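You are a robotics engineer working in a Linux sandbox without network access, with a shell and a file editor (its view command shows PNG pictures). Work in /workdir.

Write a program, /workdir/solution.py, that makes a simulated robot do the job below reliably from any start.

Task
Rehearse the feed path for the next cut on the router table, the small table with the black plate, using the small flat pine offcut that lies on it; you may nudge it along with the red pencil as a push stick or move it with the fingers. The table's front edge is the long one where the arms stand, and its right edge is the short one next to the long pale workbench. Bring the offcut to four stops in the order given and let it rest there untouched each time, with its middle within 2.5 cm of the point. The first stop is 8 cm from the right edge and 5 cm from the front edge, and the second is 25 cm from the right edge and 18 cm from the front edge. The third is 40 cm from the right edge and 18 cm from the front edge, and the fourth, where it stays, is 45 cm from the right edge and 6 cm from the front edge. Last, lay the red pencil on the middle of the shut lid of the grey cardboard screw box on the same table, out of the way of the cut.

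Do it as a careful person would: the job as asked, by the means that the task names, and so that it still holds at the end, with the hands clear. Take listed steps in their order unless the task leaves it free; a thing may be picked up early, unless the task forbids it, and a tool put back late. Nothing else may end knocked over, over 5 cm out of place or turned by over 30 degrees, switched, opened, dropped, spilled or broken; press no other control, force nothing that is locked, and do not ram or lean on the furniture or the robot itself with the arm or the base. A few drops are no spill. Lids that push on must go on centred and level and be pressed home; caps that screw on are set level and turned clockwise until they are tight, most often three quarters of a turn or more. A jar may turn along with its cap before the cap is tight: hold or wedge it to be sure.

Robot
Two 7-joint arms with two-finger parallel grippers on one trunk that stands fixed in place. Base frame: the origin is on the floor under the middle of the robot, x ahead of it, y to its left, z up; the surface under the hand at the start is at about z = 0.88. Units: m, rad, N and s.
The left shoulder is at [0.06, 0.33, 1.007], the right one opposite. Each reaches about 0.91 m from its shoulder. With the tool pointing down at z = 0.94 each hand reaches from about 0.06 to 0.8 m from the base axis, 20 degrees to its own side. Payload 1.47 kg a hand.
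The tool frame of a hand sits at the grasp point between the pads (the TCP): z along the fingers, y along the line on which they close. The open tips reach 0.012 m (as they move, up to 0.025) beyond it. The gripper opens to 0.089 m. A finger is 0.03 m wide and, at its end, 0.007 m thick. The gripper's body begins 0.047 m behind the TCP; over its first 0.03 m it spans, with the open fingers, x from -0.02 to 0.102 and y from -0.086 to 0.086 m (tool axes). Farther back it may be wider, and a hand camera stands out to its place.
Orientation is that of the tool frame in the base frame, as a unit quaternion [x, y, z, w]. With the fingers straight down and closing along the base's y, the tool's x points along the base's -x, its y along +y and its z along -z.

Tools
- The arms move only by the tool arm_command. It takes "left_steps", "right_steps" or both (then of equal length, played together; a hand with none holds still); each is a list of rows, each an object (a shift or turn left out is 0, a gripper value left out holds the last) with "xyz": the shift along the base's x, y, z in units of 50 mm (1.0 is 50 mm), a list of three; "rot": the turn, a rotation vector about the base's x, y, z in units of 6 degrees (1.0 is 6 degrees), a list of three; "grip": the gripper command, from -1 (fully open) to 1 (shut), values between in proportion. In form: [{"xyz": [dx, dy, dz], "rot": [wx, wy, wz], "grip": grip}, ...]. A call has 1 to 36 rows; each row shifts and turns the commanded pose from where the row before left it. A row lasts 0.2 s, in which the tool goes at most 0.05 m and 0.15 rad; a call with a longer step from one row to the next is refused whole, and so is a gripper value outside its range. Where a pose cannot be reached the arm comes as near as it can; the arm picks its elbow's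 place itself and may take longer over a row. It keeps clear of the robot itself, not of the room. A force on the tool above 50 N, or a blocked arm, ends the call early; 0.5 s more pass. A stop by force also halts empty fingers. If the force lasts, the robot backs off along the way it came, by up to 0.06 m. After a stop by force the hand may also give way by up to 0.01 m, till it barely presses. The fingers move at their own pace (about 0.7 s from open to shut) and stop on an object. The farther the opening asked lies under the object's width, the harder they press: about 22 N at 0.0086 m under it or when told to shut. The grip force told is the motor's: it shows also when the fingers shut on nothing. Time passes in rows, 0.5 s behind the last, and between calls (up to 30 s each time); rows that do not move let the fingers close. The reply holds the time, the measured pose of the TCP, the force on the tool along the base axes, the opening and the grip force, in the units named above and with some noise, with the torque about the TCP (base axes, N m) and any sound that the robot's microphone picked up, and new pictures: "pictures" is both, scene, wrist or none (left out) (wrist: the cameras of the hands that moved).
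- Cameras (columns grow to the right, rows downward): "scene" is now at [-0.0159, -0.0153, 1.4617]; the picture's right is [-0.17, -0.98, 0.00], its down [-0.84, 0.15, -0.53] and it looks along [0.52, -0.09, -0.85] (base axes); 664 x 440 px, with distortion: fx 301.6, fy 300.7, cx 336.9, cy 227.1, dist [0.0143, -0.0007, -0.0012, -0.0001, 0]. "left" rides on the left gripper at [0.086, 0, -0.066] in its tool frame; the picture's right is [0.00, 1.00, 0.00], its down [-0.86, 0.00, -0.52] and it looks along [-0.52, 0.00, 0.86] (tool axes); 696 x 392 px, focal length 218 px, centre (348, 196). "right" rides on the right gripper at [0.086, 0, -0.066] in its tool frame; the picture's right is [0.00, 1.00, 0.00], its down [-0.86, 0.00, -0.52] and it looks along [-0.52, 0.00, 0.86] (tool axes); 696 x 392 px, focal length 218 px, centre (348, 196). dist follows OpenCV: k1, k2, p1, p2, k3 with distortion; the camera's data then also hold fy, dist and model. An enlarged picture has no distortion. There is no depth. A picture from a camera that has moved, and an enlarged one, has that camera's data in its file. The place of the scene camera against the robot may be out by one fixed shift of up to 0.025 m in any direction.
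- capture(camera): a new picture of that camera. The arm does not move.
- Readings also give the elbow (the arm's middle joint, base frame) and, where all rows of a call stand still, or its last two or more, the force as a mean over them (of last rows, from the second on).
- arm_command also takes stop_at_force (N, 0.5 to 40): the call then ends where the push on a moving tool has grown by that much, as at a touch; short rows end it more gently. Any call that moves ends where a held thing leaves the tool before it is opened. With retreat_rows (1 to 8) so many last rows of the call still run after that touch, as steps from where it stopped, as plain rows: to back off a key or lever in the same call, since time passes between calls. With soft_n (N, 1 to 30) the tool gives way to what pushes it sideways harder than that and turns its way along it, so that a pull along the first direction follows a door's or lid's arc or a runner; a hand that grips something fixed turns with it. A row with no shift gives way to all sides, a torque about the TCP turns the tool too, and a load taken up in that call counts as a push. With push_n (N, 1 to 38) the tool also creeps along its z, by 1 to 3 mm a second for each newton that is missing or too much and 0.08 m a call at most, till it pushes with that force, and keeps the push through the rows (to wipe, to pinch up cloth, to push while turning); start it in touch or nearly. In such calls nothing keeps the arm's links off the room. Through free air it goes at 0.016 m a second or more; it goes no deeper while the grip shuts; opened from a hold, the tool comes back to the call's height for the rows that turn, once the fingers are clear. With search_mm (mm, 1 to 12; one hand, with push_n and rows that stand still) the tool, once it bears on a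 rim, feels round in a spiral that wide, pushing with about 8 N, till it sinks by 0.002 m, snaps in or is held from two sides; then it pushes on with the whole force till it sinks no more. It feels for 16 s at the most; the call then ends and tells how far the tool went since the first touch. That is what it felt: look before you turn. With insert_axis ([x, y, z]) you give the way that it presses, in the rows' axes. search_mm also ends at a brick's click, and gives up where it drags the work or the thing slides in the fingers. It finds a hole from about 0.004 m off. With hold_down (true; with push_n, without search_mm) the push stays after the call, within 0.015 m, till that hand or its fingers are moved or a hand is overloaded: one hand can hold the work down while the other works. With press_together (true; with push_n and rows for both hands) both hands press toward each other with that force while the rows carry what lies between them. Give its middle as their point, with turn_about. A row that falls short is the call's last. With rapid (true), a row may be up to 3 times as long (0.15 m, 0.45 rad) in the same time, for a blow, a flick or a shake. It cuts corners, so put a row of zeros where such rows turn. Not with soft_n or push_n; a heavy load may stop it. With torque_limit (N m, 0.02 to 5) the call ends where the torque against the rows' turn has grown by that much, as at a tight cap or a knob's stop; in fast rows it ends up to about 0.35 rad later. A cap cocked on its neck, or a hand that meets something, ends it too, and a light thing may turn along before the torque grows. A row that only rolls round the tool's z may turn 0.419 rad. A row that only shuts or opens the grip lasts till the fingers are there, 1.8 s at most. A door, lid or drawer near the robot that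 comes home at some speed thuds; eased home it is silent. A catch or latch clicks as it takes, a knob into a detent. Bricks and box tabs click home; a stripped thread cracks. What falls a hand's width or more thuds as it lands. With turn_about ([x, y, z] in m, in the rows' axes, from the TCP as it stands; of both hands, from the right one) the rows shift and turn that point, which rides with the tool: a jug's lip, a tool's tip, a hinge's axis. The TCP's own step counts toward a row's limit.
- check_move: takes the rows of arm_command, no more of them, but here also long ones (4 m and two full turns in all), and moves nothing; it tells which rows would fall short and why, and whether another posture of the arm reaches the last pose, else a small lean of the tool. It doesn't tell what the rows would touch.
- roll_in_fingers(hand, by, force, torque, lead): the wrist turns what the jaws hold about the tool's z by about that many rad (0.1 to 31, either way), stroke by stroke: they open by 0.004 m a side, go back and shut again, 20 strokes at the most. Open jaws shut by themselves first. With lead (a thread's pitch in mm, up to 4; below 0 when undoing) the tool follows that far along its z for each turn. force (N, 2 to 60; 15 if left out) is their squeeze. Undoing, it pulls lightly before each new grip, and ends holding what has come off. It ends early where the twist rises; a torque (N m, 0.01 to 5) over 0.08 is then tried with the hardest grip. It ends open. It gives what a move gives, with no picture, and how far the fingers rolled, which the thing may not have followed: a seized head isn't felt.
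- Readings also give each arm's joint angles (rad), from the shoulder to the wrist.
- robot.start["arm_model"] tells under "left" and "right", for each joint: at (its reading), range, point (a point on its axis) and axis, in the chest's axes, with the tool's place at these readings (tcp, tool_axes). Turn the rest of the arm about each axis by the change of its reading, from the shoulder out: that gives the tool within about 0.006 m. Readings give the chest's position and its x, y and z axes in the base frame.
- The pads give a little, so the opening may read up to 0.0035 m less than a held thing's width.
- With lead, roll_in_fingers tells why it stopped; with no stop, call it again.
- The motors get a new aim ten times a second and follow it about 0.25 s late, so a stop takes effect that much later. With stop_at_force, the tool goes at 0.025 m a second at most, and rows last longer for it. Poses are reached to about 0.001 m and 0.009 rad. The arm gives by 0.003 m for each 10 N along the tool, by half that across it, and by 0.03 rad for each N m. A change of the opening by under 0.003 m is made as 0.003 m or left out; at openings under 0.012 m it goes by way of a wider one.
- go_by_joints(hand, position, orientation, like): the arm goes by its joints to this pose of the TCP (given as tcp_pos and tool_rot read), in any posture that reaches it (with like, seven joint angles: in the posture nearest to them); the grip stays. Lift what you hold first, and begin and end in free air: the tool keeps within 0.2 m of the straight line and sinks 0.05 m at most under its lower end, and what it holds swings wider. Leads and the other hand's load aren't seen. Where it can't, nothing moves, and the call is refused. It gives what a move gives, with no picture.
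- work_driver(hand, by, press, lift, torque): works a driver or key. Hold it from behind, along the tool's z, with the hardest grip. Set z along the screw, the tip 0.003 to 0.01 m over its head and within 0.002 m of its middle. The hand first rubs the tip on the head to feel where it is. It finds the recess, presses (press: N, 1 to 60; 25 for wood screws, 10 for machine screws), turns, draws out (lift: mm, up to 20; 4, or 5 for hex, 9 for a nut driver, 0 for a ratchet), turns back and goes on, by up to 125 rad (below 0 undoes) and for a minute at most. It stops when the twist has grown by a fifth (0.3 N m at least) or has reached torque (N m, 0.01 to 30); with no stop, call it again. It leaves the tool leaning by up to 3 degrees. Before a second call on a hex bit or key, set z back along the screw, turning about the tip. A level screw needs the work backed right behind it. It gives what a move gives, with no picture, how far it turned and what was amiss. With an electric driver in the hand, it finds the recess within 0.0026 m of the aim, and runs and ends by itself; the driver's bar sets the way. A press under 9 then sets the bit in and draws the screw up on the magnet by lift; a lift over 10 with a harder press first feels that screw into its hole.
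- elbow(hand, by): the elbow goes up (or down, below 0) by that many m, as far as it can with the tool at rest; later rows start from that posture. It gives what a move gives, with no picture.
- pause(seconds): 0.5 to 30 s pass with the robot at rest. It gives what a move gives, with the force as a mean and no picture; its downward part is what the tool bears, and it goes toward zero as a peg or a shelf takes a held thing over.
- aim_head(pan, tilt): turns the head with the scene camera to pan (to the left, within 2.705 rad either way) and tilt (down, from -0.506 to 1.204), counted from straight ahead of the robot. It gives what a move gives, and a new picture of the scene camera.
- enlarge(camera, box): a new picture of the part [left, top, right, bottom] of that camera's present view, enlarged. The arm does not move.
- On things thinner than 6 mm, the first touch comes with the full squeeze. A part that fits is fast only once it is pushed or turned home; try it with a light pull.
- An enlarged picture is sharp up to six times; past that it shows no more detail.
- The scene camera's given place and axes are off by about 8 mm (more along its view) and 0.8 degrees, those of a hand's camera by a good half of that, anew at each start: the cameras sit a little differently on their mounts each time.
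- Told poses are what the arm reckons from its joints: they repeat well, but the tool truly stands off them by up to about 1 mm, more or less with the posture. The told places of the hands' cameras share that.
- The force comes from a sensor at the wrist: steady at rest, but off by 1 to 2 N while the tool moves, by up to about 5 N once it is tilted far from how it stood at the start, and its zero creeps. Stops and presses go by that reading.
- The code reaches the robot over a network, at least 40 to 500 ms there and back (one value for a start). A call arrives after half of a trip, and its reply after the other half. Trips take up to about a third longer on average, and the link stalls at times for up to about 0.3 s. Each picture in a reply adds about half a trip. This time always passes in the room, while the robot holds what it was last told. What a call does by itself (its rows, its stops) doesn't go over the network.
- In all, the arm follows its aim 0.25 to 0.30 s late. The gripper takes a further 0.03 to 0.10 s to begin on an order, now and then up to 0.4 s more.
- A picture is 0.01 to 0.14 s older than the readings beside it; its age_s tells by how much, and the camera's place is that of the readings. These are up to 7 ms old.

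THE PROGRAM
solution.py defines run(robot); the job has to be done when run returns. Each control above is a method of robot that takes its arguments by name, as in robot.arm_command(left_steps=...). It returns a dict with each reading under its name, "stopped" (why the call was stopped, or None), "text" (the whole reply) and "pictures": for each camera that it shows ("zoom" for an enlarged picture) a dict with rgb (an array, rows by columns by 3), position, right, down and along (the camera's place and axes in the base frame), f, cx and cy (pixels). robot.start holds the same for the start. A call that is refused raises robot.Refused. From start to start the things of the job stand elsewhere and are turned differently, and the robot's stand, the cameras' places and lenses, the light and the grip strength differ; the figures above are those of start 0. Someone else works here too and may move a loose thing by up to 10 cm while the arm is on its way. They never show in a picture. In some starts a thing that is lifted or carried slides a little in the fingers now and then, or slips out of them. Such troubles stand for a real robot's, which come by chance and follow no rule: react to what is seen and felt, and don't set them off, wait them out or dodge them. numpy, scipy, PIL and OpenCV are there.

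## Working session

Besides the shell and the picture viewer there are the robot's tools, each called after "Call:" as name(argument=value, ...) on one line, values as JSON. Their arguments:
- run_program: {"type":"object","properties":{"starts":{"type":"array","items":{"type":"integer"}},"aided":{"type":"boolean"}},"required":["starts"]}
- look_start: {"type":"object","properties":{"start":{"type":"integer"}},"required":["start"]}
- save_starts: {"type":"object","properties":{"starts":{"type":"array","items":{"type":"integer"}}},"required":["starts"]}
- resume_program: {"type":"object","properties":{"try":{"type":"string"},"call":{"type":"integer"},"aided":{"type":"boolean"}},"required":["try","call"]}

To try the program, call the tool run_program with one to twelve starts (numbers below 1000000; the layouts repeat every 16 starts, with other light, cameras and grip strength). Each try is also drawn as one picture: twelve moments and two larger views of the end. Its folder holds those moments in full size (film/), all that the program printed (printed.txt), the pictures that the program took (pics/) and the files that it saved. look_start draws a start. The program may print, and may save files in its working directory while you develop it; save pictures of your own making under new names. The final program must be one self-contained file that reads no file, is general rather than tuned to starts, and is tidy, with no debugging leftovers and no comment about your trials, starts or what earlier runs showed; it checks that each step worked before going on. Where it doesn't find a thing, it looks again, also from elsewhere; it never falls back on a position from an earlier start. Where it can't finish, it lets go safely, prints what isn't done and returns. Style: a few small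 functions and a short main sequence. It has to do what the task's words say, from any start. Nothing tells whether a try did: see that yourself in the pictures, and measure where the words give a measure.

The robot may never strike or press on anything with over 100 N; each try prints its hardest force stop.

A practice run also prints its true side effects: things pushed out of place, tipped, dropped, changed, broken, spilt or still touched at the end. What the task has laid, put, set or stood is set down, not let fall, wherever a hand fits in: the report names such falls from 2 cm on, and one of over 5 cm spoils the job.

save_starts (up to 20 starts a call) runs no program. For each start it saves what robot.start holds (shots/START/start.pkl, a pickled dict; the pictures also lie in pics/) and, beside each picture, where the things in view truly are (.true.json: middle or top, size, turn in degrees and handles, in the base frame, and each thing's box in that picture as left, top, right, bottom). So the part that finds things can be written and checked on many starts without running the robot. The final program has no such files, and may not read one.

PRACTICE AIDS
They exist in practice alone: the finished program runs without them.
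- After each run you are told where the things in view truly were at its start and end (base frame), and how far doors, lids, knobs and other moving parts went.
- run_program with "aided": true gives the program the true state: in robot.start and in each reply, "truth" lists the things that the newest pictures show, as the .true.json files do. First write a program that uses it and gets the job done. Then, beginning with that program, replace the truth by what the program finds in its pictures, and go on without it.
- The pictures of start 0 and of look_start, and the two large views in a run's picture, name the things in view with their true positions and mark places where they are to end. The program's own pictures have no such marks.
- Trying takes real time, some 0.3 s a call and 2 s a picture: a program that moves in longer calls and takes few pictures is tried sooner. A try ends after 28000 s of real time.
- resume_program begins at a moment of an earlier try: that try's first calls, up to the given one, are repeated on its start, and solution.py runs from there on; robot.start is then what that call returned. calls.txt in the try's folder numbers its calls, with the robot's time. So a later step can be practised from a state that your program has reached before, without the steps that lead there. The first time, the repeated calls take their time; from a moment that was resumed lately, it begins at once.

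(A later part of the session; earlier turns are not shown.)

```bash
cd /workdir; cat > my/base.py <<'E'
import numpy as np, pickle
from scipy.spatial.transform import Rotation as Rot
DOWN = Rot.from_quat([0,1,0,0])
def tool(yaw=0., tilt=0.):
    return Rot.from_euler('z', yaw) * Rot.from_euler('y', tilt) * DOWN
class B:
    def __init__(s, robot):
        s.r=robot; s.s=robot.start; s.log=[]
    def pose(s,h): return np.array(s.s[h+'_tcp_pos']), Rot.from_quat(s.s[h+'_tool_rot'])
    def rows(s,h,p,R=None,step=0.04,grip=None):
        p0,R0=s.pose(h)
        d=np.array(p)-p0; w=(R*R0.inv()).as_rotvec() if R is not None else np.zeros(3)
        n=int(max(1,np.ceil(np.linalg.norm(d)/step),np.ceil(np.linalg.norm(w)/0.14)))
        row={'xyz':(d/n/0.05).tolist(),'rot':(np.degrees(w)/n/6).tolist()}
        if grip is not None: row['grip']=grip
        return [row]*n
    def go(s,h,p,R=None,step=0.04,grip=None,**k):
        s.s=s.r.arm_command(**{h+'_steps':s.rows(h,p,R,step,grip)},**k)
        q,Q=s.pose(h)
        print(h,'go',np.round(p,4),'->',q,'rot err',None if R is None else round((R*Q.inv()).magnitude(),3),s.s['stopped'],s.s[h+'_joint angles'] if h+'_joint angles' in s.s else '', s.s[h+'_elbow'], s.s[h+'_wrist_force'], s.s[h+'_width'])
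        return s.s
    def snap(s,c,tag,box=None):
        r=s.r.capture(camera=c) if box is None else s.r.enlarge(camera=c,box=box)
        pic=r['pictures'][c if box is None else 'zoom']
        s.log.append((tag,pic,r.get('truth')))
        return r
    def dump(s):
        pickle.dump(s.log,open('log.pkl','wb'))
E
cat my/base.py > solution.py; cat >> solution.py <<'E'
def run(robot):
    b=B(robot)
    print(list(robot.start.keys()))
    b.go('left',[0.33,0.42,1.2],tool(0))
    print(b.s['text']); print(list(b.s.keys()))
    b.go('right',[0.33,-0.42,1.2],tool(0))
    r=robot.aim_head(pan=0.0,tilt=0.95); b.log.append(('scene',r['pictures']['scene'],r.get('truth')))
    b.go('right',[0.40,-0.15,1.2],tool(0))
    r=b.snap('right','a'); print(r['text']); print(list(r.keys()))
    b.go('right',[0.40,-0.15,1.2],tool(0,0.5))
    b.snap('right','b')
    b.go('right',[0.34,-0.25,1.08],tool(0,0.5))
    b.snap('right','c')
    b.go('right',[0.58,-0.28,1.08],tool(0,0))
    b.snap('right','d')
    r=b.snap('right','e',box=[250,60,450,220]); print(r['text'])
    b.go('right',[0.34,-0.28,1.0],tool(0,0))
    b.snap('right','f')
    for y in (-1.5,-1,-.5,.5,1,1.5,2,2.5,3):
        print(y, robot.check_move(right_steps=b.rows('right',[0.34,-0.28,1.0],tool(y)))['text'])
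    r=robot.check_move(right_steps=b.rows('right',[0.34,-0.28,1.0],tool(y))); print(r)
    b.go('right',[0.27,-0.05,1.0],tool(0,0))
    for g in (-1,-0.5,-0.1,0.2,0.5,0.8,1):
        b.go('right',[0.27,-0.05,0.915],tool(0,0),grip=g)
        b.s=robot.arm_command(right_steps=[{'grip':g}]*3)
        b.go('right',[0.27,-0.05,0.885],tool(0,0),step=0.002,stop_at_force=3)
        b.s=robot.pause(seconds=0.5)
        print('grip',g,b.s['right_width'],b.s['right_tcp_pos'],b.s['right_wrist_force'])
        b.go('right',[0.27,-0.05,0.915],tool(0,0))
    b.snap('right','g')
    b.go('right',[0.33,-0.42,1.2],tool(0))
    b.dump()
E
```

```text
(no output)
```

Call:
run_program(starts=[0], aided=true)

```text
start 0: the program crashed; ended at 29 s after 28 calls; force stops 0; side effects: none; picture: runs/003_start0/film.png
truly, at the start (base frame, m): pine scrap middle [0.24, -0.205, 0.889], turned -83.0 degrees; router table front edge top [0.25, 0.0, 0.88], turned -90.0 degrees; black insert plate top [0.4, 0.0, 0.88], turned -90.0 degrees; router table top top [0.4, 0.0, 0.88], turned -90.0 degrees; pencil middle [0.341, -0.337, 0.884], turned -178.0 degrees; screw box lid middle [0.601, -0.289, 0.945], turned to -0.0 degrees (shut 0.0, open 150.0); front left middle plate screw middle [0.338, 0.049, 0.873], slid to -0.0 (shut 0.0, open 0.008); front right middle plate screw middle [0.337, -0.047, 0.873], slid to -0.0 (shut 0.0, open 0.008); front left corner plate screw middle [0.338, 0.145, 0.873], slid to -0.0 (shut 0.0, open 0.008); cream driver bit middle [0.557, 0.133, 0.909], turned to -0.0 degrees (shut 0.0, open 360.0); front right corner plate screw middle [0.337, -0.143, 0.873], slid to -0.0 (shut 0.0, open 0.008); cream driver trigger middle [0.61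, 0.185, 0.911], slid to -0.0 (shut 0.0, open 0.008); screw box middle [0.592, -0.288, 0.912], turned -96.0 degrees; cream driver direction switch middle [0.631, 0.174, 0.907], slid to -0.004 (shut -0.004, open 0.004); impact driver middle [0.633, 0.198, 0.915], turned -85.0 degrees; thick pine board middle [0.39, -0.66, 0.897], turned -87.0 degrees
truly, at the end (base frame, m): pine scrap middle [0.24, -0.205, 0.889], turned -83.0 degrees; router table front edge top [0.25, 0.0, 0.88], turned -90.0 degrees; black insert plate top [0.4, 0.0, 0.88], turned -90.0 degrees; router table top top [0.4, 0.0, 0.88], turned -90.0 degrees; pencil middle [0.341, -0.337, 0.884], turned -178.0 degrees; screw box lid middle [0.601, -0.289, 0.945], turned to -0.0 degrees (shut 0.0, open 150.0); front right middle plate screw middle [0.337, -0.047, 0.873], slid to -0.0 (shut 0.0, open 0.008); front right corner plate screw middle [0.337, -0.143, 0.873], slid to -0.0 (shut 0.0, open 0.008); front left middle plate screw middle [0.338, 0.049, 0.873], slid to -0.0 (shut 0.0, open 0.008); front left corner plate screw middle [0.338, 0.145, 0.873], slid to -0.0 (shut 0.0, open 0.008); back right corner plate screw middle [0.562, -0.143, 0.873], slid to -0.0 (shut 0.0, open 0.008); cream driver bit middle [0.557, 0.133, 0.909], turned to -0.0 degrees (shut 0.0, open 360.0); screw box middle [0.592, -0.288, 0.912], turned -96.0 degrees; five amp hour battery middle [0.616, 0.31, 0.917], turned -85.0 degrees; cream driver trigger middle [0.61, 0.185, 0.911], slid to -0.0 (shut 0.0, open 0.008); cream driver direction switch middle [0.631, 0.174, 0.907], slid to -0.004 (shut -0.004, open 0.004)
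truly, parts that move: screw box lid turns from 0 (shut) to 150 (open) degrees: -0 at the start, -0 to -0 on the way, -0 at the end; front left middle plate screw slides from 0 (shut) to 8 (open) mm: -0 at the start, -0 to -0 on the way, -0 at the end; front right middle plate screw slides from 0 (shut) to 8 (open) mm: -0 at the start, -0 to -0 on the way, -0 at the end; front left corner plate screw slides from 0 (shut) to 8 (open) mm: -0 at the start, -0 to -0 on the way, -0 at the end; cream driver bit turns from 0 (shut) to 360 (open) degrees: -0 at the start, -0 to -0 on the way, -0 at the end; front right corner plate screw slides from 0 (shut) to 8 (open) mm: -0 at the start, -0 to -0 on the way, -0 at the end; cream driver trigger slides from 0 (shut) to 8 (open) mm: -0 at the start, -0 to -0 on the way, -0 at the end; cream driver direction switch slides from -4 (shut) to 4 (open) mm: -4 at the start, -4 to -4 on the way, -4 at the end
ow': -0.0, 'shut_open': [0.0, 0.008]}, {'name': 'screw box', 'centre': [0.592, -0.288, 0.912], 'size': [0.081, 0.115, 0.064], 'yaw': -96.0, 'tilt': 0, 'foot_top_z': [0.88, 0.944]}, {'name': 'back right corner plate screw', 'centre': [0.562, -0.143, 0.873], 'moves': 'slides', 'axis': [0.0, 0.0, 1.0], 'now': -0.0, 'shut_open': [0.0, 0.008]}, {'name': 'front left middle plate screw', 'centre': [0.338, 0.049, 0.873], 'moves': 'slides', 'axis': [0.0, 0.0, 1.0], 'now': -0.0, 'shut_open': [0.0, 0.008]}, {'name': 'thick pine board', 'centre': [0.39, -0.66, 0.897], 'size': [0.28, 0.09, 0.034], 'yaw': -87.0, 'tilt': 0, 'foot_top_z': [0.88, 0.914]}, {'name': 'five amp hour battery', 'centre': [0.616, 0.31, 0.917], 'size': [0.052, 0.072, 0.112], 'yaw': -85.0, 'tilt': 90, 'foot_top_z': [0.88, 0.954]}, {'name': 'front left corner plate screw',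 'centre': [0.338, 0.145, 0.873], 'moves': 'slides', 'axis': [0.0, 0.0, 1.0], 'now': -0.0, 'shut_open': [0.0, 0.008]}, {'name': 'grey rag', 'centre': [0.617, -0.617, 0.908], 'corners': [[0.686, -0.578, 0.903], [0.616, -0.507, 0.908], [0.522, -0.73, 0.915], [0.61, -0.734, 0.92]], 'top_z': 0.956, 'own_corners': [[0.582, -0.555, 0.885], [0.681, -0.627, 0.887], [0.522, -0.73, 0.915], [0.654, -0.593, 0.944]], 'lies_open': 0.2}], 'pictures': {}}
right go [ 0.27 -0.05  1.  ] -> [ 0.2694 -0.0496  0.9997] rot err 0.008 None [-1.414, -1.976, 0.51, 2.161, 1.293, 2.656, 2.777] [0.04, -0.0422, 0.9339] [0.2, -0.5, 0.0] 0.0888
right go [ 0.27  -0.05   0.915] -> [ 0.2699 -0.0499  0.9823] rot err 0.006 None [-1.396, -2.026, 0.534, 2.208, 1.333, 2.655, 2.798] [0.0368, -0.0469, 0.9191] [-0.2, -0.2, 0.1] 0.0888
Traceback (most recent call last):
  File "solution.py", line 54, in run
    b.go('right',[0.27,-0.05,0.885],tool(0,0),step=0.002,stop_at_force=3)
    ~~~~^^^^^^^^^^^^^^^^^^^^^^^^^^^^^^^^^^^^^^^^^^^^^^^^^^^^^^^^^^^^^^^^^
  File "solution.py", line 18, in go
    s.s=s.r.arm_command(**{h+'_steps':s.rows(h,p,R,step,grip)},**k)
        ~~~~~~~~~~~~~~~^^^^^^^^^^^^^^^^^^^^^^^^^^^^^^^^^^^^^^^^^^^^
Refused: the rows must be a list of 1 to 36 entries
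```

```bash
cd /workdir; ls -R runs/003_start0 | head -60; cut -c1-420 runs/003_start0/printed.txt; cat runs/003_start0/calls.txt | cut -c1-200
```

```text
runs/003_start0:
calls.txt
film
film.png
pics
printed.txt
solution.py

runs/003_start0/film:
00_0s.png
01_0s.png
02_6s.png
03_6s.png
04_13s.png
05_13s.png
06_19s.png
07_19s.png
08_26s.png
09_26s.png
10_29s.png
11_29s.png

runs/003_start0/pics:
000_left.json
000_left.png
000_right.json
000_right.png
000_scene.json
000_scene.png
003_scene.json
003_scene.png
005_right.json
005_right.png
007_right.json
007_right.png
010_right.json
010_right.png
012_right.json
012_right.png
013_zoom.json
013_zoom.png
016_right.json
016_right.png
['stopped', 'text', 't', 'left_tcp_pos', 'left_tool_rot', 'left_wrist_force', 'left_wrist_torque', 'left_width', 'left_grip_force', 'left_joint angles', 'left_elbow', 'right_tcp_pos', 'right_tool_rot', 'right_wrist_force', 'right_wrist_torque', 'right_width', 'right_grip_force', 'right_joint angles', 'right_elbow', 'chest position', 'chest axes', 'head pan, tilt', 'truth', 'pictures', 'arm_model']
left go [0.33 0.42 1.2 ] -> [0.3296 0.4203 1.2001] rot err 0.005 None [0.756, -0.73, -0.548, 1.826, -0.377, 1.939, -2.957] [-0.039, 0.4609, 1.2551] [0.0, 0.0, -0.1] 0.0888
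t: 3.0
left_tcp_pos: [0.3296, 0.4203, 1.2001]
left_tool_rot: [0.001, 1.0, -0.002, 0.001]
left_wrist_force: [0.0, 0.0, -0.1]
left_wrist_torque: [0.0, -0.01, -0.01]
left_width: 0.0888
left_grip_force: 0.1
left_joint angles: [0.756, -0.73, -0.548, 1.826, -0.377, 1.939, -2.957]
left_elbow: [-0.039, 0.4609, 1.2551]
right_tcp_pos: [0.4325, -0.4167, 1.1208]
right_tool_rot: [0.0, 1.0, 0.0, 0.0]
right_wrist_force: [-0.1, -0.1, 0.0]
right_wrist_torque: [0.01, -0.01, -0.01]
right_width: 0.0888
right_grip_force: 0.1
right_joint angles: [-1.265, -0.482, 0.768, 1.899, 0.328, 1.6, 2.594]
right_elbow: [0.0642, -0.2221, 1.2842]
left joints allow a turn about the tool's z of: [1.047, -6.283]
chest position: [0.0002, -0.0001, 1.0069]
chest axes: [[1.0, 0.0, 0.0], [0.0, 1.0, 0.0], [0.0, 0.0, 1.0]]
head pan, tilt: [-0.175, 1.014]
['stopped', 'text', 't', 'left_tcp_pos', 'left_tool_rot', 'left_wrist_force', 'left_wrist_torque', 'left_width', 'left_grip_force', 'left_joint angles', 'left_elbow', 'right_tcp_pos', 'right_tool_rot', 'right_wrist_force', 'right_wrist_torque', 'right_width', 'right_grip_force', 'right_joint angles', 'right_elbow', "left joints allow a turn about the tool's z of", 'chest position', 'chest axes', 'head pan, tilt', 'tr
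right go [ 0.33 -0.42  1.2 ] -> [ 0.3299 -0.4195  1.2004] rot err 0.004 None [-1.189, -0.656, 0.468, 1.836, 0.297, 1.892, 2.428] [0.029, -0.1901, 1.2679] [0.0, -0.1, -0.3] 0.0888
right go [ 0.4  -0.15  1.2 ] -> [ 0.4002 -0.1503  1.1989] rot err 0.005 None [-1.335, -0.85, 0.894, 1.524, 0.74, 2.096, 2.927] [0.0529, -0.1269, 1.225] [0.1, -0.5, 0.3] 0.0888
taken
['stopped', 'text', 'taken', 'truth', 'pictures']
right go [ 0.4  -0.15  1.2 ] -> [ 0.3996 -0.15    1.2009] rot err 0.007 None [-1.991, -0.757, 1.347, 0.953, 0.838, 2.644, 2.971] [0.186, -0.1751, 1.228] [-0.6, -0.1, 0.9] 0.0888
right go [ 0.34 -0.25  1.08] -> [ 0.3398 -0.2498  1.0791] rot err 0.005 None [-1.573, -1.026, 1.038, 1.848, 0.552, 2.269, 2.452] [0.106, -0.0931, 1.1818] [-0.4, -0.1, 0.4] 0.0888
right go [ 0.58 -0.28  1.08] -> [ 0.5806 -0.2804  1.0803] rot err 0.008 None [-2.033, -0.967, 1.297, 1.442, 0.97, 1.869, 2.632] [0.2091, -0.144, 1.1851] [0.1, -0.4, -0.1] 0.0888
2.45 times; it has an f, cx and cy of its own
right go [ 0.34 -0.28  1.  ] -> [ 0.3398 -0.2795  0.9995] rot err 0.01 None [-1.285, -1.372, 0.817, 2.44, 0.852, 1.854, 2.375] [0.0172, -0.0501, 1.1] [0.1, 0.1, 0.0] 0.0888
-1.5 right hand would fall short: row 10, 11 (row 10: joint 2, 7 at its end (1 is at the shoulder); short by 0.001 m and 0.07 rad; another posture of the arm reaches the last pose)
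-1 every row is in reach
-0.5 every row is in reach
0.5 every row is in reach
1 every row is in reach
1.5 every row is in reach
2 every row is in reach
2.5 every row is in reach
3 every row is in reach
{'stopped': None, 'text': 'every row is in reach', 'every row is in reach': '', 'truth': [{'name': 'pine scrap', 'centre': [0.24, -0.205, 0.889], 'size': [0.07, 0.05, 0.018], 'yaw': -83.0, 'tilt': 0, 'foot_top_z': [0.88, 0.898]}, {'name': 'router table front edge', 'top': [0.25, 0.0, 0.88], 'size': [0.66, 0.08], 'yaw': -90.0}, {'name': 'black insert plate', 'top': [0.4, 0.0, 0.88], 'size': [0.26, 0.1], 'yaw': -90.0},
right go [ 0.27 -0.05  1.  ] -> [ 0.2694 -0.0496  0.9997] rot err 0.008 None [-1.414, -1.976, 0.51, 2.161, 1.293, 2.656, 2.777] [0.04, -0.0422, 0.9339] [0.2, -0.5, 0.0] 0.0888
right go [ 0.27  -0.05   0.915] -> [ 0.2699 -0.0499  0.9823] rot err 0.006 None [-1.396, -2.026, 0.534, 2.208, 1.333, 2.655, 2.798] [0.0368, -0.0469, 0.9191] [-0.2, -0.2, 0.1] 0.0888
Traceback (most recent call last):
  File "solution.py", line 54, in run
    b.go('right',[0.27,-0.05,0.885],tool(0,0),step=0.002,stop_at_force=3)
    ~~~~^^^^^^^^^^^^^^^^^^^^^^^^^^^^^^^^^^^^^^^^^^^^^^^^^^^^^^^^^^^^^^^^^
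  File "solution.py", line 18, in go
    s.s=s.r.arm_command(**{h+'_steps':s.rows(h,p,R,step,grip)},**k)
        ~~~~~~~~~~~~~~~^^^^^^^^^^^^^^^^^^^^^^^^^^^^^^^^^^^^^^^^^^^^
Refused: the rows must be a list of 1 to 36 entries
1 3.0 s arm_command
2 4.7 s arm_command
3 6.2 s aim_head
4 8.6 s arm_command
5 9.0 s capture
6 10.8 s arm_command
7 11.2 s capture
8 13.2 s arm_command
9 13.5 s capture
10 16.0 s arm_command
11 16.3 s capture
12 16.8 s enlarge
13 19.4 s arm_command
14 19.9 s capture
15 20.4 s check_move
16 20.7 s check_move
17 21.0 s check_move
18 21.4 s check_move
19 21.8 s check_move
20 22.1 s check_move
21 22.5 s check_move
22 22.9 s check_move
23 23.4 s check_move
24 23.7 s check_move
25 26.3 s arm_command
26 27.4 s arm_command
27 28.9 s arm_command
```

View /workdir/runs/003_start0/film.png

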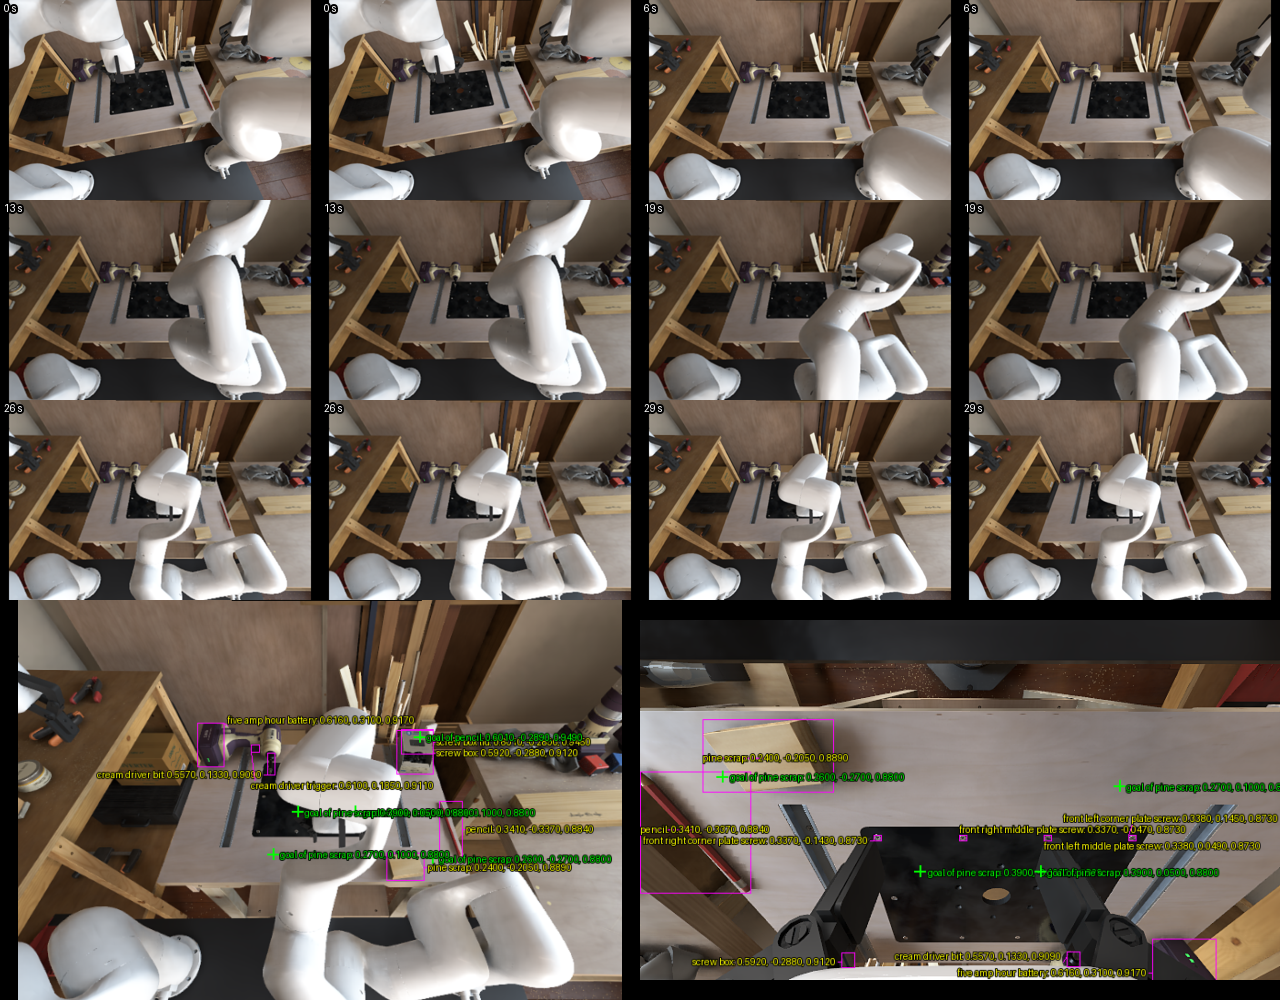

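```bash
cd /workdir; cat > my/mont.py <<'E'
import sys
from PIL import Image, ImageDraw
out=sys.argv[1]; cols=int(sys.argv[2]); fs=sys.argv[3:]
ims=[Image.open(f).convert('RGB') for f in fs]
w=max(i.width for i in ims); h=max(i.height for i in ims)
M=Image.new('RGB',(w*cols,h*((len(ims)+cols-1)//cols)))
for k,(i,f) in enumerate(zip(ims,fs)):
    ImageDraw.Draw(i).text((3,3),'/'.join(f.split('/')[-3:]),fill=(255,255,0))
    M.paste(i,((k%cols)*w,(k//cols)*h))
M.save(out)
E
P=runs/003_start0/pics; python3 my/mont.py my/m.png 2 $P/005_right.png $P/007_right.png $P/010_right.png $P/012_right.png $P/013_zoom.png $P/016_right.png; cat $P/013_zoom.json
```

```text
{"position": [0.4947, -0.2784, 1.1458], "right": [0.0035, 1.0, -0.0072], "down": [0.8566, 0.0007, 0.5161], "along": [0.5161, -0.0079, -0.8565], "f": 533.6, "cx": 343.1, "cy": 333.2, "age_s": 0.017}
```

View /workdir/my/m.png

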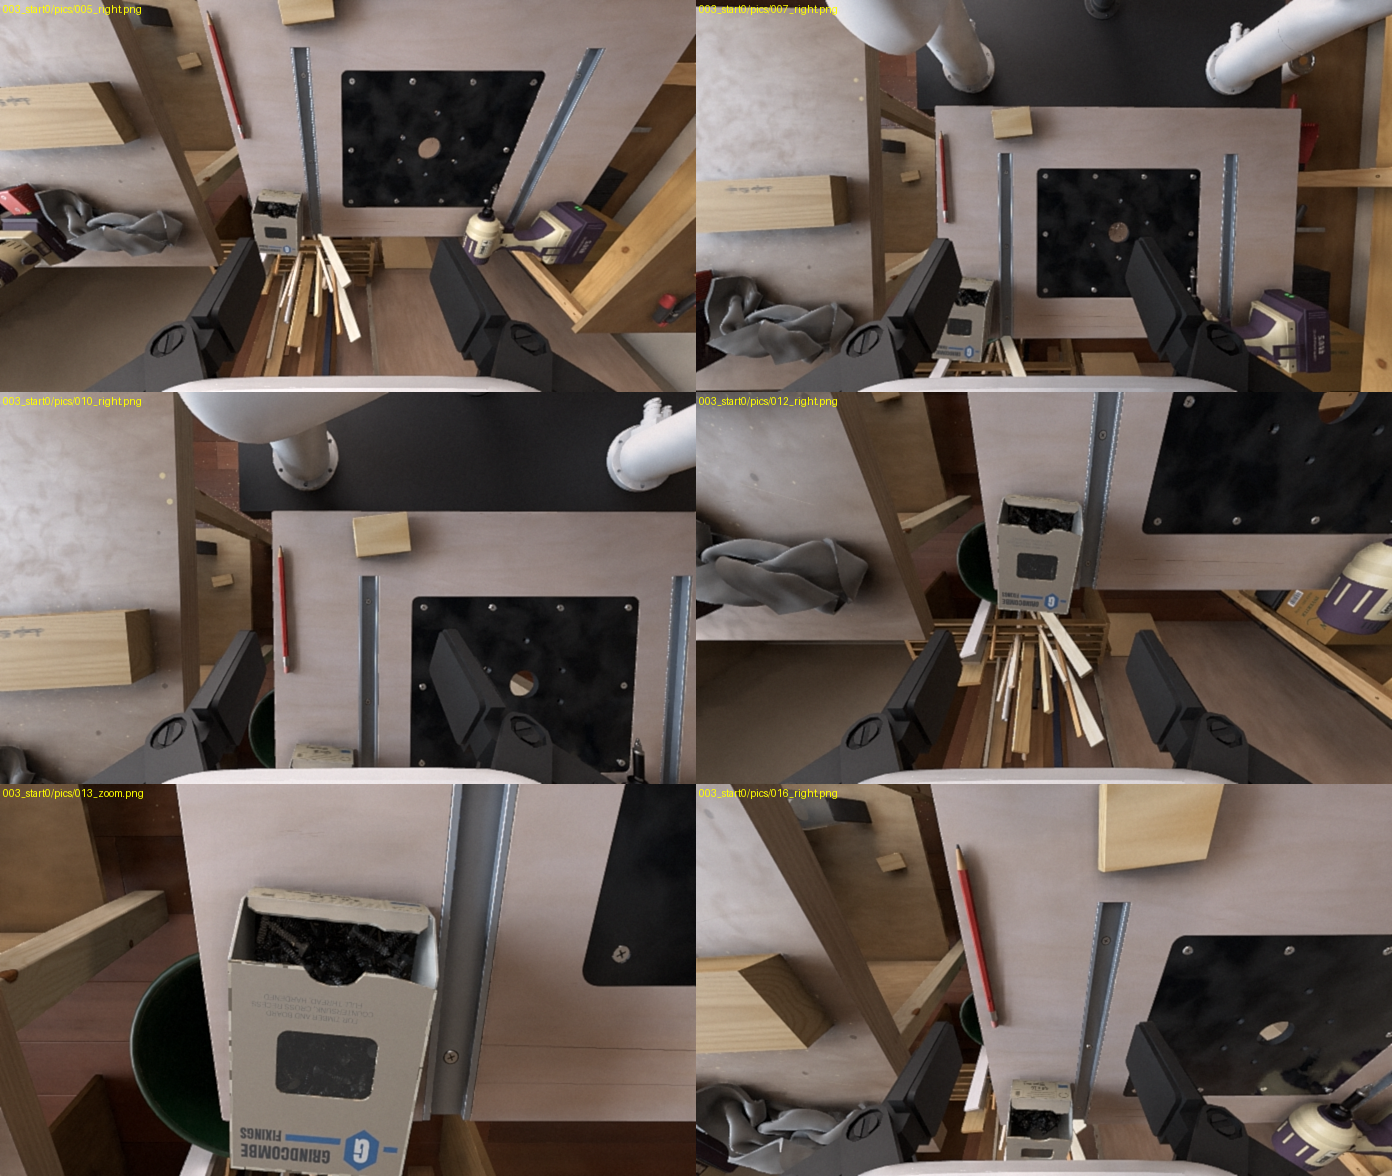

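```bash
cd /workdir; cat > my/kin.py <<'E'
import numpy as np, pickle
from scipy.spatial.transform import Rotation as Rot
from scipy.optimize import least_squares
DOWN = Rot.from_quat([0,1,0,0])
def tool(yaw=0., tilt=0.):
    return Rot.from_euler('z', yaw) * Rot.from_euler('y', tilt) * DOWN
def fk(m,q,chest=np.array([0,0,1.007])):
    R=np.eye(3); t=np.zeros(3); pts=[]
    for a,p,d in zip(m['axis'],m['point'],np.array(q)-m['at']):
        pts.append(R@p+t+chest)
        r=Rot.from_rotvec(np.array(a)/np.linalg.norm(a)*d).as_matrix()
        t=R@(p-r@p)+t; R=R@r
    return R@m['tcp']+t+chest, R@np.array(m['tool_axes']).T, pts
def ik(m,p,R,q0):
    lo,hi=np.array(m['range']).T
    def res(q):
        a,B,_=fk(m,q)
        return np.r_[a-p,0.3*Rot.from_matrix(B@R.as_matrix().T).as_rotvec(),0.01*q[2]]
    s=least_squares(res,np.clip(q0,lo+1e-3,hi-1e-3),bounds=(lo,hi))
    return s.x,np.linalg.norm(s.fun[:6])
if __name__=='__main__':
    np.set_printoptions(precision=3,suppress=True,linewidth=200)
    for s in (0,1):
      M=pickle.load(open(f'shots/{s}/start.pkl','rb'))['arm_model']
      for h in M:
        for q in ([0,0,0,0,0,0,0],[0,0,0,1.57,0,1.57,0],[0.3,0,0,1.57,0,1.57,0],[0,0.3,0,1.57,0,1.57,0],[0,0,0,1.57,0,1.57,0.3]):
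            p,R,pts=fk(M[h],q); print(h,q,p,'x',R[:,0],'z',R[:,2],'elbow',pts[3],'wrist',pts[5])
    m=M['right']
    for z in (0.9,1.0,1.1,1.2):
      for r in (0.15,0.2,0.25,0.3,0.4,0.5,0.6,0.65,0.68,0.7,0.72):
        q,e=ik(m,np.array([0.06+r,-0.33,z]),tool(np.pi),[0,0,0,1.57,0,1.57,0])
        print(z,r,q,round(e,4),fk(m,q)[2][3])
E
python3 my/kin.py
```

```text
left [0, 0, 0, 0, 0, 0, 0] [-0.041  0.33   1.889] x [-1.  0. -0.] z [-0.  0.  1.] elbow [0.112 0.33  1.3  ] wrist [0.035 0.33  1.642]
left [0, 0, 0, 1.57, 0, 1.57, 0] [0.531 0.33  1.131] x [ 1.    -0.     0.002] z [ 0.002 -0.    -1.   ] elbow [0.112 0.33  1.3  ] wrist [0.455 0.33  1.378]
left [0.3, 0, 0, 1.57, 0, 1.57, 0] [0.51  0.191 1.131] x [ 0.955 -0.296  0.002] z [ 0.002 -0.001 -1.   ] elbow [0.11  0.315 1.3  ] wrist [0.437 0.213 1.378]
left [0, 0.3, 0, 1.57, 0, 1.57, 0] [0.547 0.33  0.986] x [ 0.956  0.    -0.294] z [-0.294 -0.    -0.956] elbow [0.197 0.33  1.271] wrist [0.547 0.33  1.245]
left [0, 0, 0, 1.57, 0, 1.57, 0.3] [0.531 0.33  1.131] x [0.955 0.296 0.002] z [ 0.002 -0.    -1.   ] elbow [0.112 0.33  1.3  ] wrist [0.455 0.33  1.378]
right [0, 0, 0, 0, 0, 0, 0] [-0.041 -0.33   1.889] x [-1.  0. -0.] z [-0.  0.  1.] elbow [ 0.112 -0.33   1.3  ] wrist [ 0.035 -0.33   1.643]
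right [0, 0, 0, 1.57, 0, 1.57, 0] [ 0.531 -0.33   1.131] x [1.    0.    0.002] z [ 0.002 -0.    -1.   ] elbow [ 0.112 -0.33   1.3  ] wrist [ 0.455 -0.33   1.378]
right [0.3, 0, 0, 1.57, 0, 1.57, 0] [ 0.51  -0.191  1.131] x [0.955 0.296 0.002] z [ 0.002  0.001 -1.   ] elbow [ 0.11  -0.314  1.3  ] wrist [ 0.437 -0.213  1.378]
right [0, 0.3, 0, 1.57, 0, 1.57, 0] [ 0.547 -0.33   0.986] x [ 0.956  0.    -0.294] z [-0.294 -0.    -0.956] elbow [ 0.197 -0.33   1.271] wrist [ 0.547 -0.33   1.245]
right [0, 0, 0, 1.57, 0, 1.57, 0.3] [ 0.531 -0.33   1.131] x [ 0.955 -0.295  0.002] z [ 0.002 -0.    -1.   ] elbow [ 0.112 -0.33   1.3  ] wrist [ 0.455 -0.33   1.378]
left [0, 0, 0, 0, 0, 0, 0] [-0.041  0.33   1.889] x [-1. -0. -0.] z [-0. -0.  1.] elbow [0.112 0.33  1.3  ] wrist [0.035 0.33  1.643]
left [0, 0, 0, 1.57, 0, 1.57, 0] [0.531 0.33  1.131] x [ 1.    -0.     0.002] z [ 0.002 -0.    -1.   ] elbow [0.112 0.33  1.3  ] wrist [0.455 0.33  1.378]
left [0.3, 0, 0, 1.57, 0, 1.57, 0] [0.51  0.191 1.131] x [ 0.955 -0.296  0.002] z [ 0.002 -0.    -1.   ] elbow [0.11  0.315 1.3  ] wrist [0.437 0.213 1.378]
left [0, 0.3, 0, 1.57, 0, 1.57, 0] [0.547 0.33  0.986] x [ 0.956 -0.    -0.294] z [-0.294 -0.    -0.956] elbow [0.197 0.33  1.271] wrist [0.547 0.33  1.245]
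left [0, 0, 0, 1.57, 0, 1.57, 0.3] [0.531 0.33  1.131] x [0.955 0.295 0.002] z [ 0.002 -0.    -1.   ] elbow [0.112 0.33  1.3  ] wrist [0.455 0.33  1.378]
right [0, 0, 0, 0, 0, 0, 0] [-0.041 -0.33   1.889] x [-1. -0.  0.] z [0. 0. 1.] elbow [ 0.113 -0.33   1.3  ] wrist [ 0.035 -0.33   1.642]
right [0, 0, 0, 1.57, 0, 1.57, 0] [ 0.531 -0.33   1.131] x [1.    0.    0.002] z [ 0.002  0.    -1.   ] elbow [ 0.113 -0.33   1.3  ] wrist [ 0.455 -0.33   1.378]
right [0.3, 0, 0, 1.57, 0, 1.57, 0] [ 0.51  -0.191  1.131] x [0.955 0.296 0.002] z [ 0.001  0.001 -1.   ] elbow [ 0.11  -0.314  1.3  ] wrist [ 0.437 -0.213  1.378]
right [0, 0.3, 0, 1.57, 0, 1.57, 0] [ 0.547 -0.33   0.986] x [ 0.956  0.    -0.294] z [-0.294  0.    -0.956] elbow [ 0.197 -0.33   1.271] wrist [ 0.547 -0.33   1.244]
right [0, 0, 0, 1.57, 0, 1.57, 0.3] [ 0.531 -0.33   1.131] x [ 0.955 -0.295  0.001] z [ 0.002  0.    -1.   ] elbow [ 0.113 -0.33   1.3  ] wrist [ 0.455 -0.33   1.378]
0.9 0.15 [-0.    -1.365  0.     3.077 -0.     1.429  0.   ] 0.0 [-0.216 -0.33   1.118]
0.9 0.2 [-0.    -1.021  0.     2.98  -0.     1.182  0.   ] 0.0 [-0.162 -0.33   1.205]
0.9 0.25 [-0.    -0.741  0.     2.858 -0.     1.024  0.   ] 0.0 [-0.099 -0.33   1.259]
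0.9 0.3 [-0.    -0.511  0.     2.719 -0.     0.934  0.   ] 0.0 [-0.037 -0.33   1.288]
0.9 0.4 [-0.    -0.143  0.     2.402 -0.     0.883  0.   ] 0.0 [ 0.07  -0.33   1.305]
0.9 0.5 [-0.     0.172  0.     2.031 -0.     0.939  0.   ] 0.0 [ 0.162 -0.33   1.287]
0.9 0.6 [-0.     0.495  0.     1.567 -0.     1.08   0.   ] 0.0 [ 0.245 -0.33   1.24 ]
0.9 0.65 [-0.     0.689  0.     1.256 -0.     1.197  0.   ] 0.0 [ 0.287 -0.33   1.2  ]
0.9 0.68 [-0.     0.84  -0.     1.001 -0.     1.301  0.   ] 0.0 [ 0.313 -0.33   1.164]
0.9 0.7 [-0.     0.988 -0.     0.742 -0.     1.412  0.   ] 0.0 [ 0.334 -0.33   1.125]
0.9 0.72 [ 0.     1.18  -0.001  0.4    0.001  1.545 -0.   ] 0.0077 [ 0.351 -0.33   1.07 ]
1.0 0.15 [-0.    -1.259 -0.     2.763 -0.     1.637 -0.   ] 0.0 [-0.203 -0.33   1.147]
1.0 0.2 [-0.    -1.031 -0.     2.698 -0.     1.475 -0.   ] 0.0 [-0.164 -0.33   1.203]
1.0 0.25 [-0.    -0.815 -0.     2.606 -0.     1.35   0.   ] 0.0 [-0.117 -0.33   1.246]
1.0 0.3 [-0.    -0.614  0.     2.493 -0.     1.263  0.   ] 0.0 [-0.066 -0.33   1.277]
1.0 0.4 [-0.    -0.253  0.     2.209 -0.     1.185  0.   ] 0.0 [ 0.037 -0.33   1.304]
1.0 0.5 [-0.     0.081  0.     1.849 -0.     1.211  0.   ] 0.0 [ 0.136 -0.33   1.295]
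1.0 0.6 [-0.     0.442 -0.     1.359 -0.     1.341  0.   ] 0.0 [ 0.233 -0.33   1.249]
1.0 0.65 [-0.     0.684 -0.     0.979 -0.     1.479  0.   ] 0.0 [ 0.286 -0.33   1.201]
1.0 0.68 [-0.     1.015 -0.     0.4   -0.     1.725  0.   ] 0.0008 [ 0.337 -0.33   1.117]
1.0 0.7 [ 0.     1.026 -0.001  0.4    0.001  1.684 -0.   ] 0.0149 [ 0.338 -0.33   1.114]
1.0 0.72 [ 0.     1.036 -0.002  0.4    0.002  1.642 -0.   ] 0.0291 [ 0.339 -0.33   1.111]
1.1 0.15 [-0.    -1.104 -0.     2.421 -0.     1.825 -0.   ] 0.0 [-0.178 -0.33   1.186]
1.1 0.2 [-0.    -0.936 -0.     2.369 -0.     1.708 -0.   ] 0.0 [-0.145 -0.33   1.223]
1.1 0.25 [-0.    -0.765 -0.     2.293 -0.     1.614 -0.   ] 0.0 [-0.105 -0.33   1.255]
1.1 0.3 [-0.    -0.595 -0.     2.194 -0.     1.542  0.   ] 0.0 [-0.061 -0.33   1.279]
1.1 0.4 [-0.    -0.26   0.     1.93  -0.     1.472  0.   ] 0.0 [ 0.035 -0.33   1.304]
1.1 0.5 [-0.     0.083 -0.     1.561 -0.     1.498  0.   ] 0.0 [ 0.137 -0.33   1.295]
1.1 0.6 [-0.     0.519 -0.     0.951 -0.     1.671  0.   ] 0.0 [ 0.251 -0.33   1.235]
1.1 0.65 [ 0.     0.856 -0.001  0.4    0.001  1.856 -0.   ] 0.0139 [ 0.316 -0.33   1.159]
1.1 0.68 [ 0.     0.876 -0.002  0.4    0.002  1.793 -0.   ] 0.0337 [ 0.319 -0.33   1.154]
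1.1 0.7 [ 0.001  0.889 -0.003  0.4    0.002  1.751 -0.   ] 0.047 [ 0.321 -0.33   1.151]
1.1 0.72 [ 0.001  0.902 -0.002  0.4    0.002  1.709 -0.   ] 0.0603 [ 0.322 -0.33   1.147]
1.2 0.15 [-0.    -0.915 -0.     2.033 -0.     2.024 -0.   ] 0.0 [-0.14  -0.33   1.227]
1.2 0.2 [-0.    -0.779 -0.     1.985 -0.     1.935 -0.   ] 0.0 [-0.108 -0.33   1.252]
1.2 0.25 [-0.    -0.636 -0.     1.914 -0.     1.863 -0.   ] 0.0 [-0.072 -0.33   1.274]
1.2 0.3 [-0.    -0.486 -0.     1.818 -0.     1.81   0.   ] 0.0 [-0.031 -0.33   1.291]
1.2 0.4 [-0.    -0.168  0.     1.544 -0.     1.765  0.   ] 0.0 [ 0.063 -0.33   1.305]
1.2 0.5 [-0.     0.215 -0.     1.089 -0.     1.837  0.   ] 0.0 [ 0.174 -0.33   1.282]
1.2 0.6 [ 0.001  0.687 -0.002  0.4    0.001  1.997 -0.   ] 0.0275 [ 0.286 -0.33   1.2  ]
1.2 0.65 [ 0.001  0.726 -0.003  0.4    0.002  1.893 -0.   ] 0.0574 [ 0.294 -0.33   1.191]
1.2 0.68 [ 0.001  0.749 -0.002  0.4    0.002  1.83  -0.   ] 0.0756 [ 0.298 -0.33   1.186]
1.2 0.7 [ 0.001  0.764 -0.004  0.4    0.003  1.787 -0.001] 0.0878 [ 0.301 -0.33   1.182]
1.2 0.72 [ 0.001  0.779 -0.003  0.4    0.002  1.745 -0.   ] 0.1002 [ 0.303 -0.33   1.179]
```

```bash
cd /workdir; cat > my/base.py <<'E'
import numpy as np, pickle
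from scipy.spatial.transform import Rotation as Rot
SH={'left':np.array([0.06,0.33]),'right':np.array([0.06,-0.33])}
def wrap(a): return (a+np.pi)%(2*np.pi)-np.pi
def tool(heading=0., tilt=0.):
    return Rot.from_euler('z', heading) * Rot.from_euler('y', -tilt) * Rot.from_quat([1,0,0,0])
def az(h,p):
    d=np.array(p[:2])-SH[h]; return np.arctan2(d[1],d[0])
class B:
    def __init__(s, robot):
        s.r=robot; s.s=robot.start; s.log=[]; s.truth={}; s.note(robot.start)
    def note(s,r):
        for t in r.get('truth') or []: s.truth[t['name']]=t
    def pose(s,h): return np.array(s.s[h+'_tcp_pos']), Rot.from_quat(s.s[h+'_tool_rot'])
    def rows(s,h,p,R=None,step=0.04,grip=None):
        p0,R0=s.pose(h)
        d=np.array(p)-p0; w=(R*R0.inv()).as_rotvec() if R is not None else np.zeros(3)
        n=int(min(36,max(1,np.ceil(np.linalg.norm(d)/step),np.ceil(np.linalg.norm(w)/0.14))))
        row={'xyz':(d/n/0.05).tolist(),'rot':(np.degrees(w)/n/6).tolist()}
        if grip is not None: row['grip']=grip
        return [row]*n
    def say(s,h,w,p,R):
        q,Q=s.pose(h)
        print(h,w,np.round(p,4),'->',q,'rot err',None if R is None else round((R*Q.inv()).magnitude(),3),s.s['stopped'],s.s[h+'_joint angles'], s.s[h+'_elbow'], s.s[h+'_wrist_force'], s.s[h+'_width'],s.s['t'])
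    def go(s,h,p,R=None,step=0.04,grip=None,**k):
        s.s=s.r.arm_command(**{h+'_steps':s.rows(h,p,R,step,grip)},**k)
        s.say(h,'go',p,R)
        return s.s
    def jump(s,h,p,heading,tilt=0.):
        a=az(h,p); sg=1 if h=='right' else -1
        R=tool(heading,tilt)
        try:
            s.s=s.r.go_by_joints(hand=h,position=list(map(float,p)),orientation=R.as_quat().tolist(),like=[sg*a,-0.1,0,1.9,0,1.3,sg*wrap(a-heading)])
        except s.r.Refused as e:
            print('REFUSED',h,p,heading,e); return False
        s.say(h,'jump',p,R); return True
    def snap(s,c,tag,box=None):
        r=s.r.capture(camera=c) if box is None else s.r.enlarge(camera=c,box=box)
        pic=r['pictures'][c if box is None else 'zoom']
        s.note(r)
        s.log.append((tag,pic,dict(s.truth),{k:v for k,v in s.s.items() if k not in('pictures','truth','arm_model')}))
        return r
    def dump(s):
        pickle.dump(s.log,open('log.pkl','wb'))
E
cat my/base.py > solution.py; cat >> solution.py <<'E'
def run(robot):
    b=B(robot)
    b.jump('left',[0.36,0.45,1.18],0.4)
    b.jump('right',[0.36,-0.45,1.18],-0.4)
    b.s=robot.aim_head(pan=0.0,tilt=0.95); b.snap('scene','scene')
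    b.jump('right',[0.42,-0.12,1.2],0.0)
    b.snap('right','a')
    b.jump('right',[0.30,-0.12,1.2],0.0,0.4)
    b.snap('right','a2')
    b.jump('right',[0.42,-0.2,1.2],np.pi/2)
    b.snap('right','b')
    b.jump('right',[0.40,-0.12,1.2],np.pi,0.5)
    b.snap('right','c')
    b.jump('right',[0.56,-0.29,1.07],np.pi/2)
    b.snap('right','d');b.snap('scene','d')
    b.jump('right',[0.27,-0.05,1.0],0.5)
    for g in (-1,-0.75,-0.5,-0.1,0.2,0.5,0.8,1):
        b.go('right',[0.27,-0.05,0.915],tool(0.5),grip=g)
        b.s=robot.arm_command(right_steps=[{'grip':g}]*3)
        b.go('right',[0.27,-0.05,0.885],tool(0.5),step=0.002,stop_at_force=3)
        b.s=robot.pause(seconds=0.5)
        print('grip',g,b.s['right_width'],b.s['right_tcp_pos'],b.s['right_wrist_force'])
        b.go('right',[0.27,-0.05,0.915],tool(0.5))
    b.snap('right','g')
    b.go('right',[0.27,-0.05,1.05],tool(0.5))
    b.dump()
E
```

```text
(no output)
```

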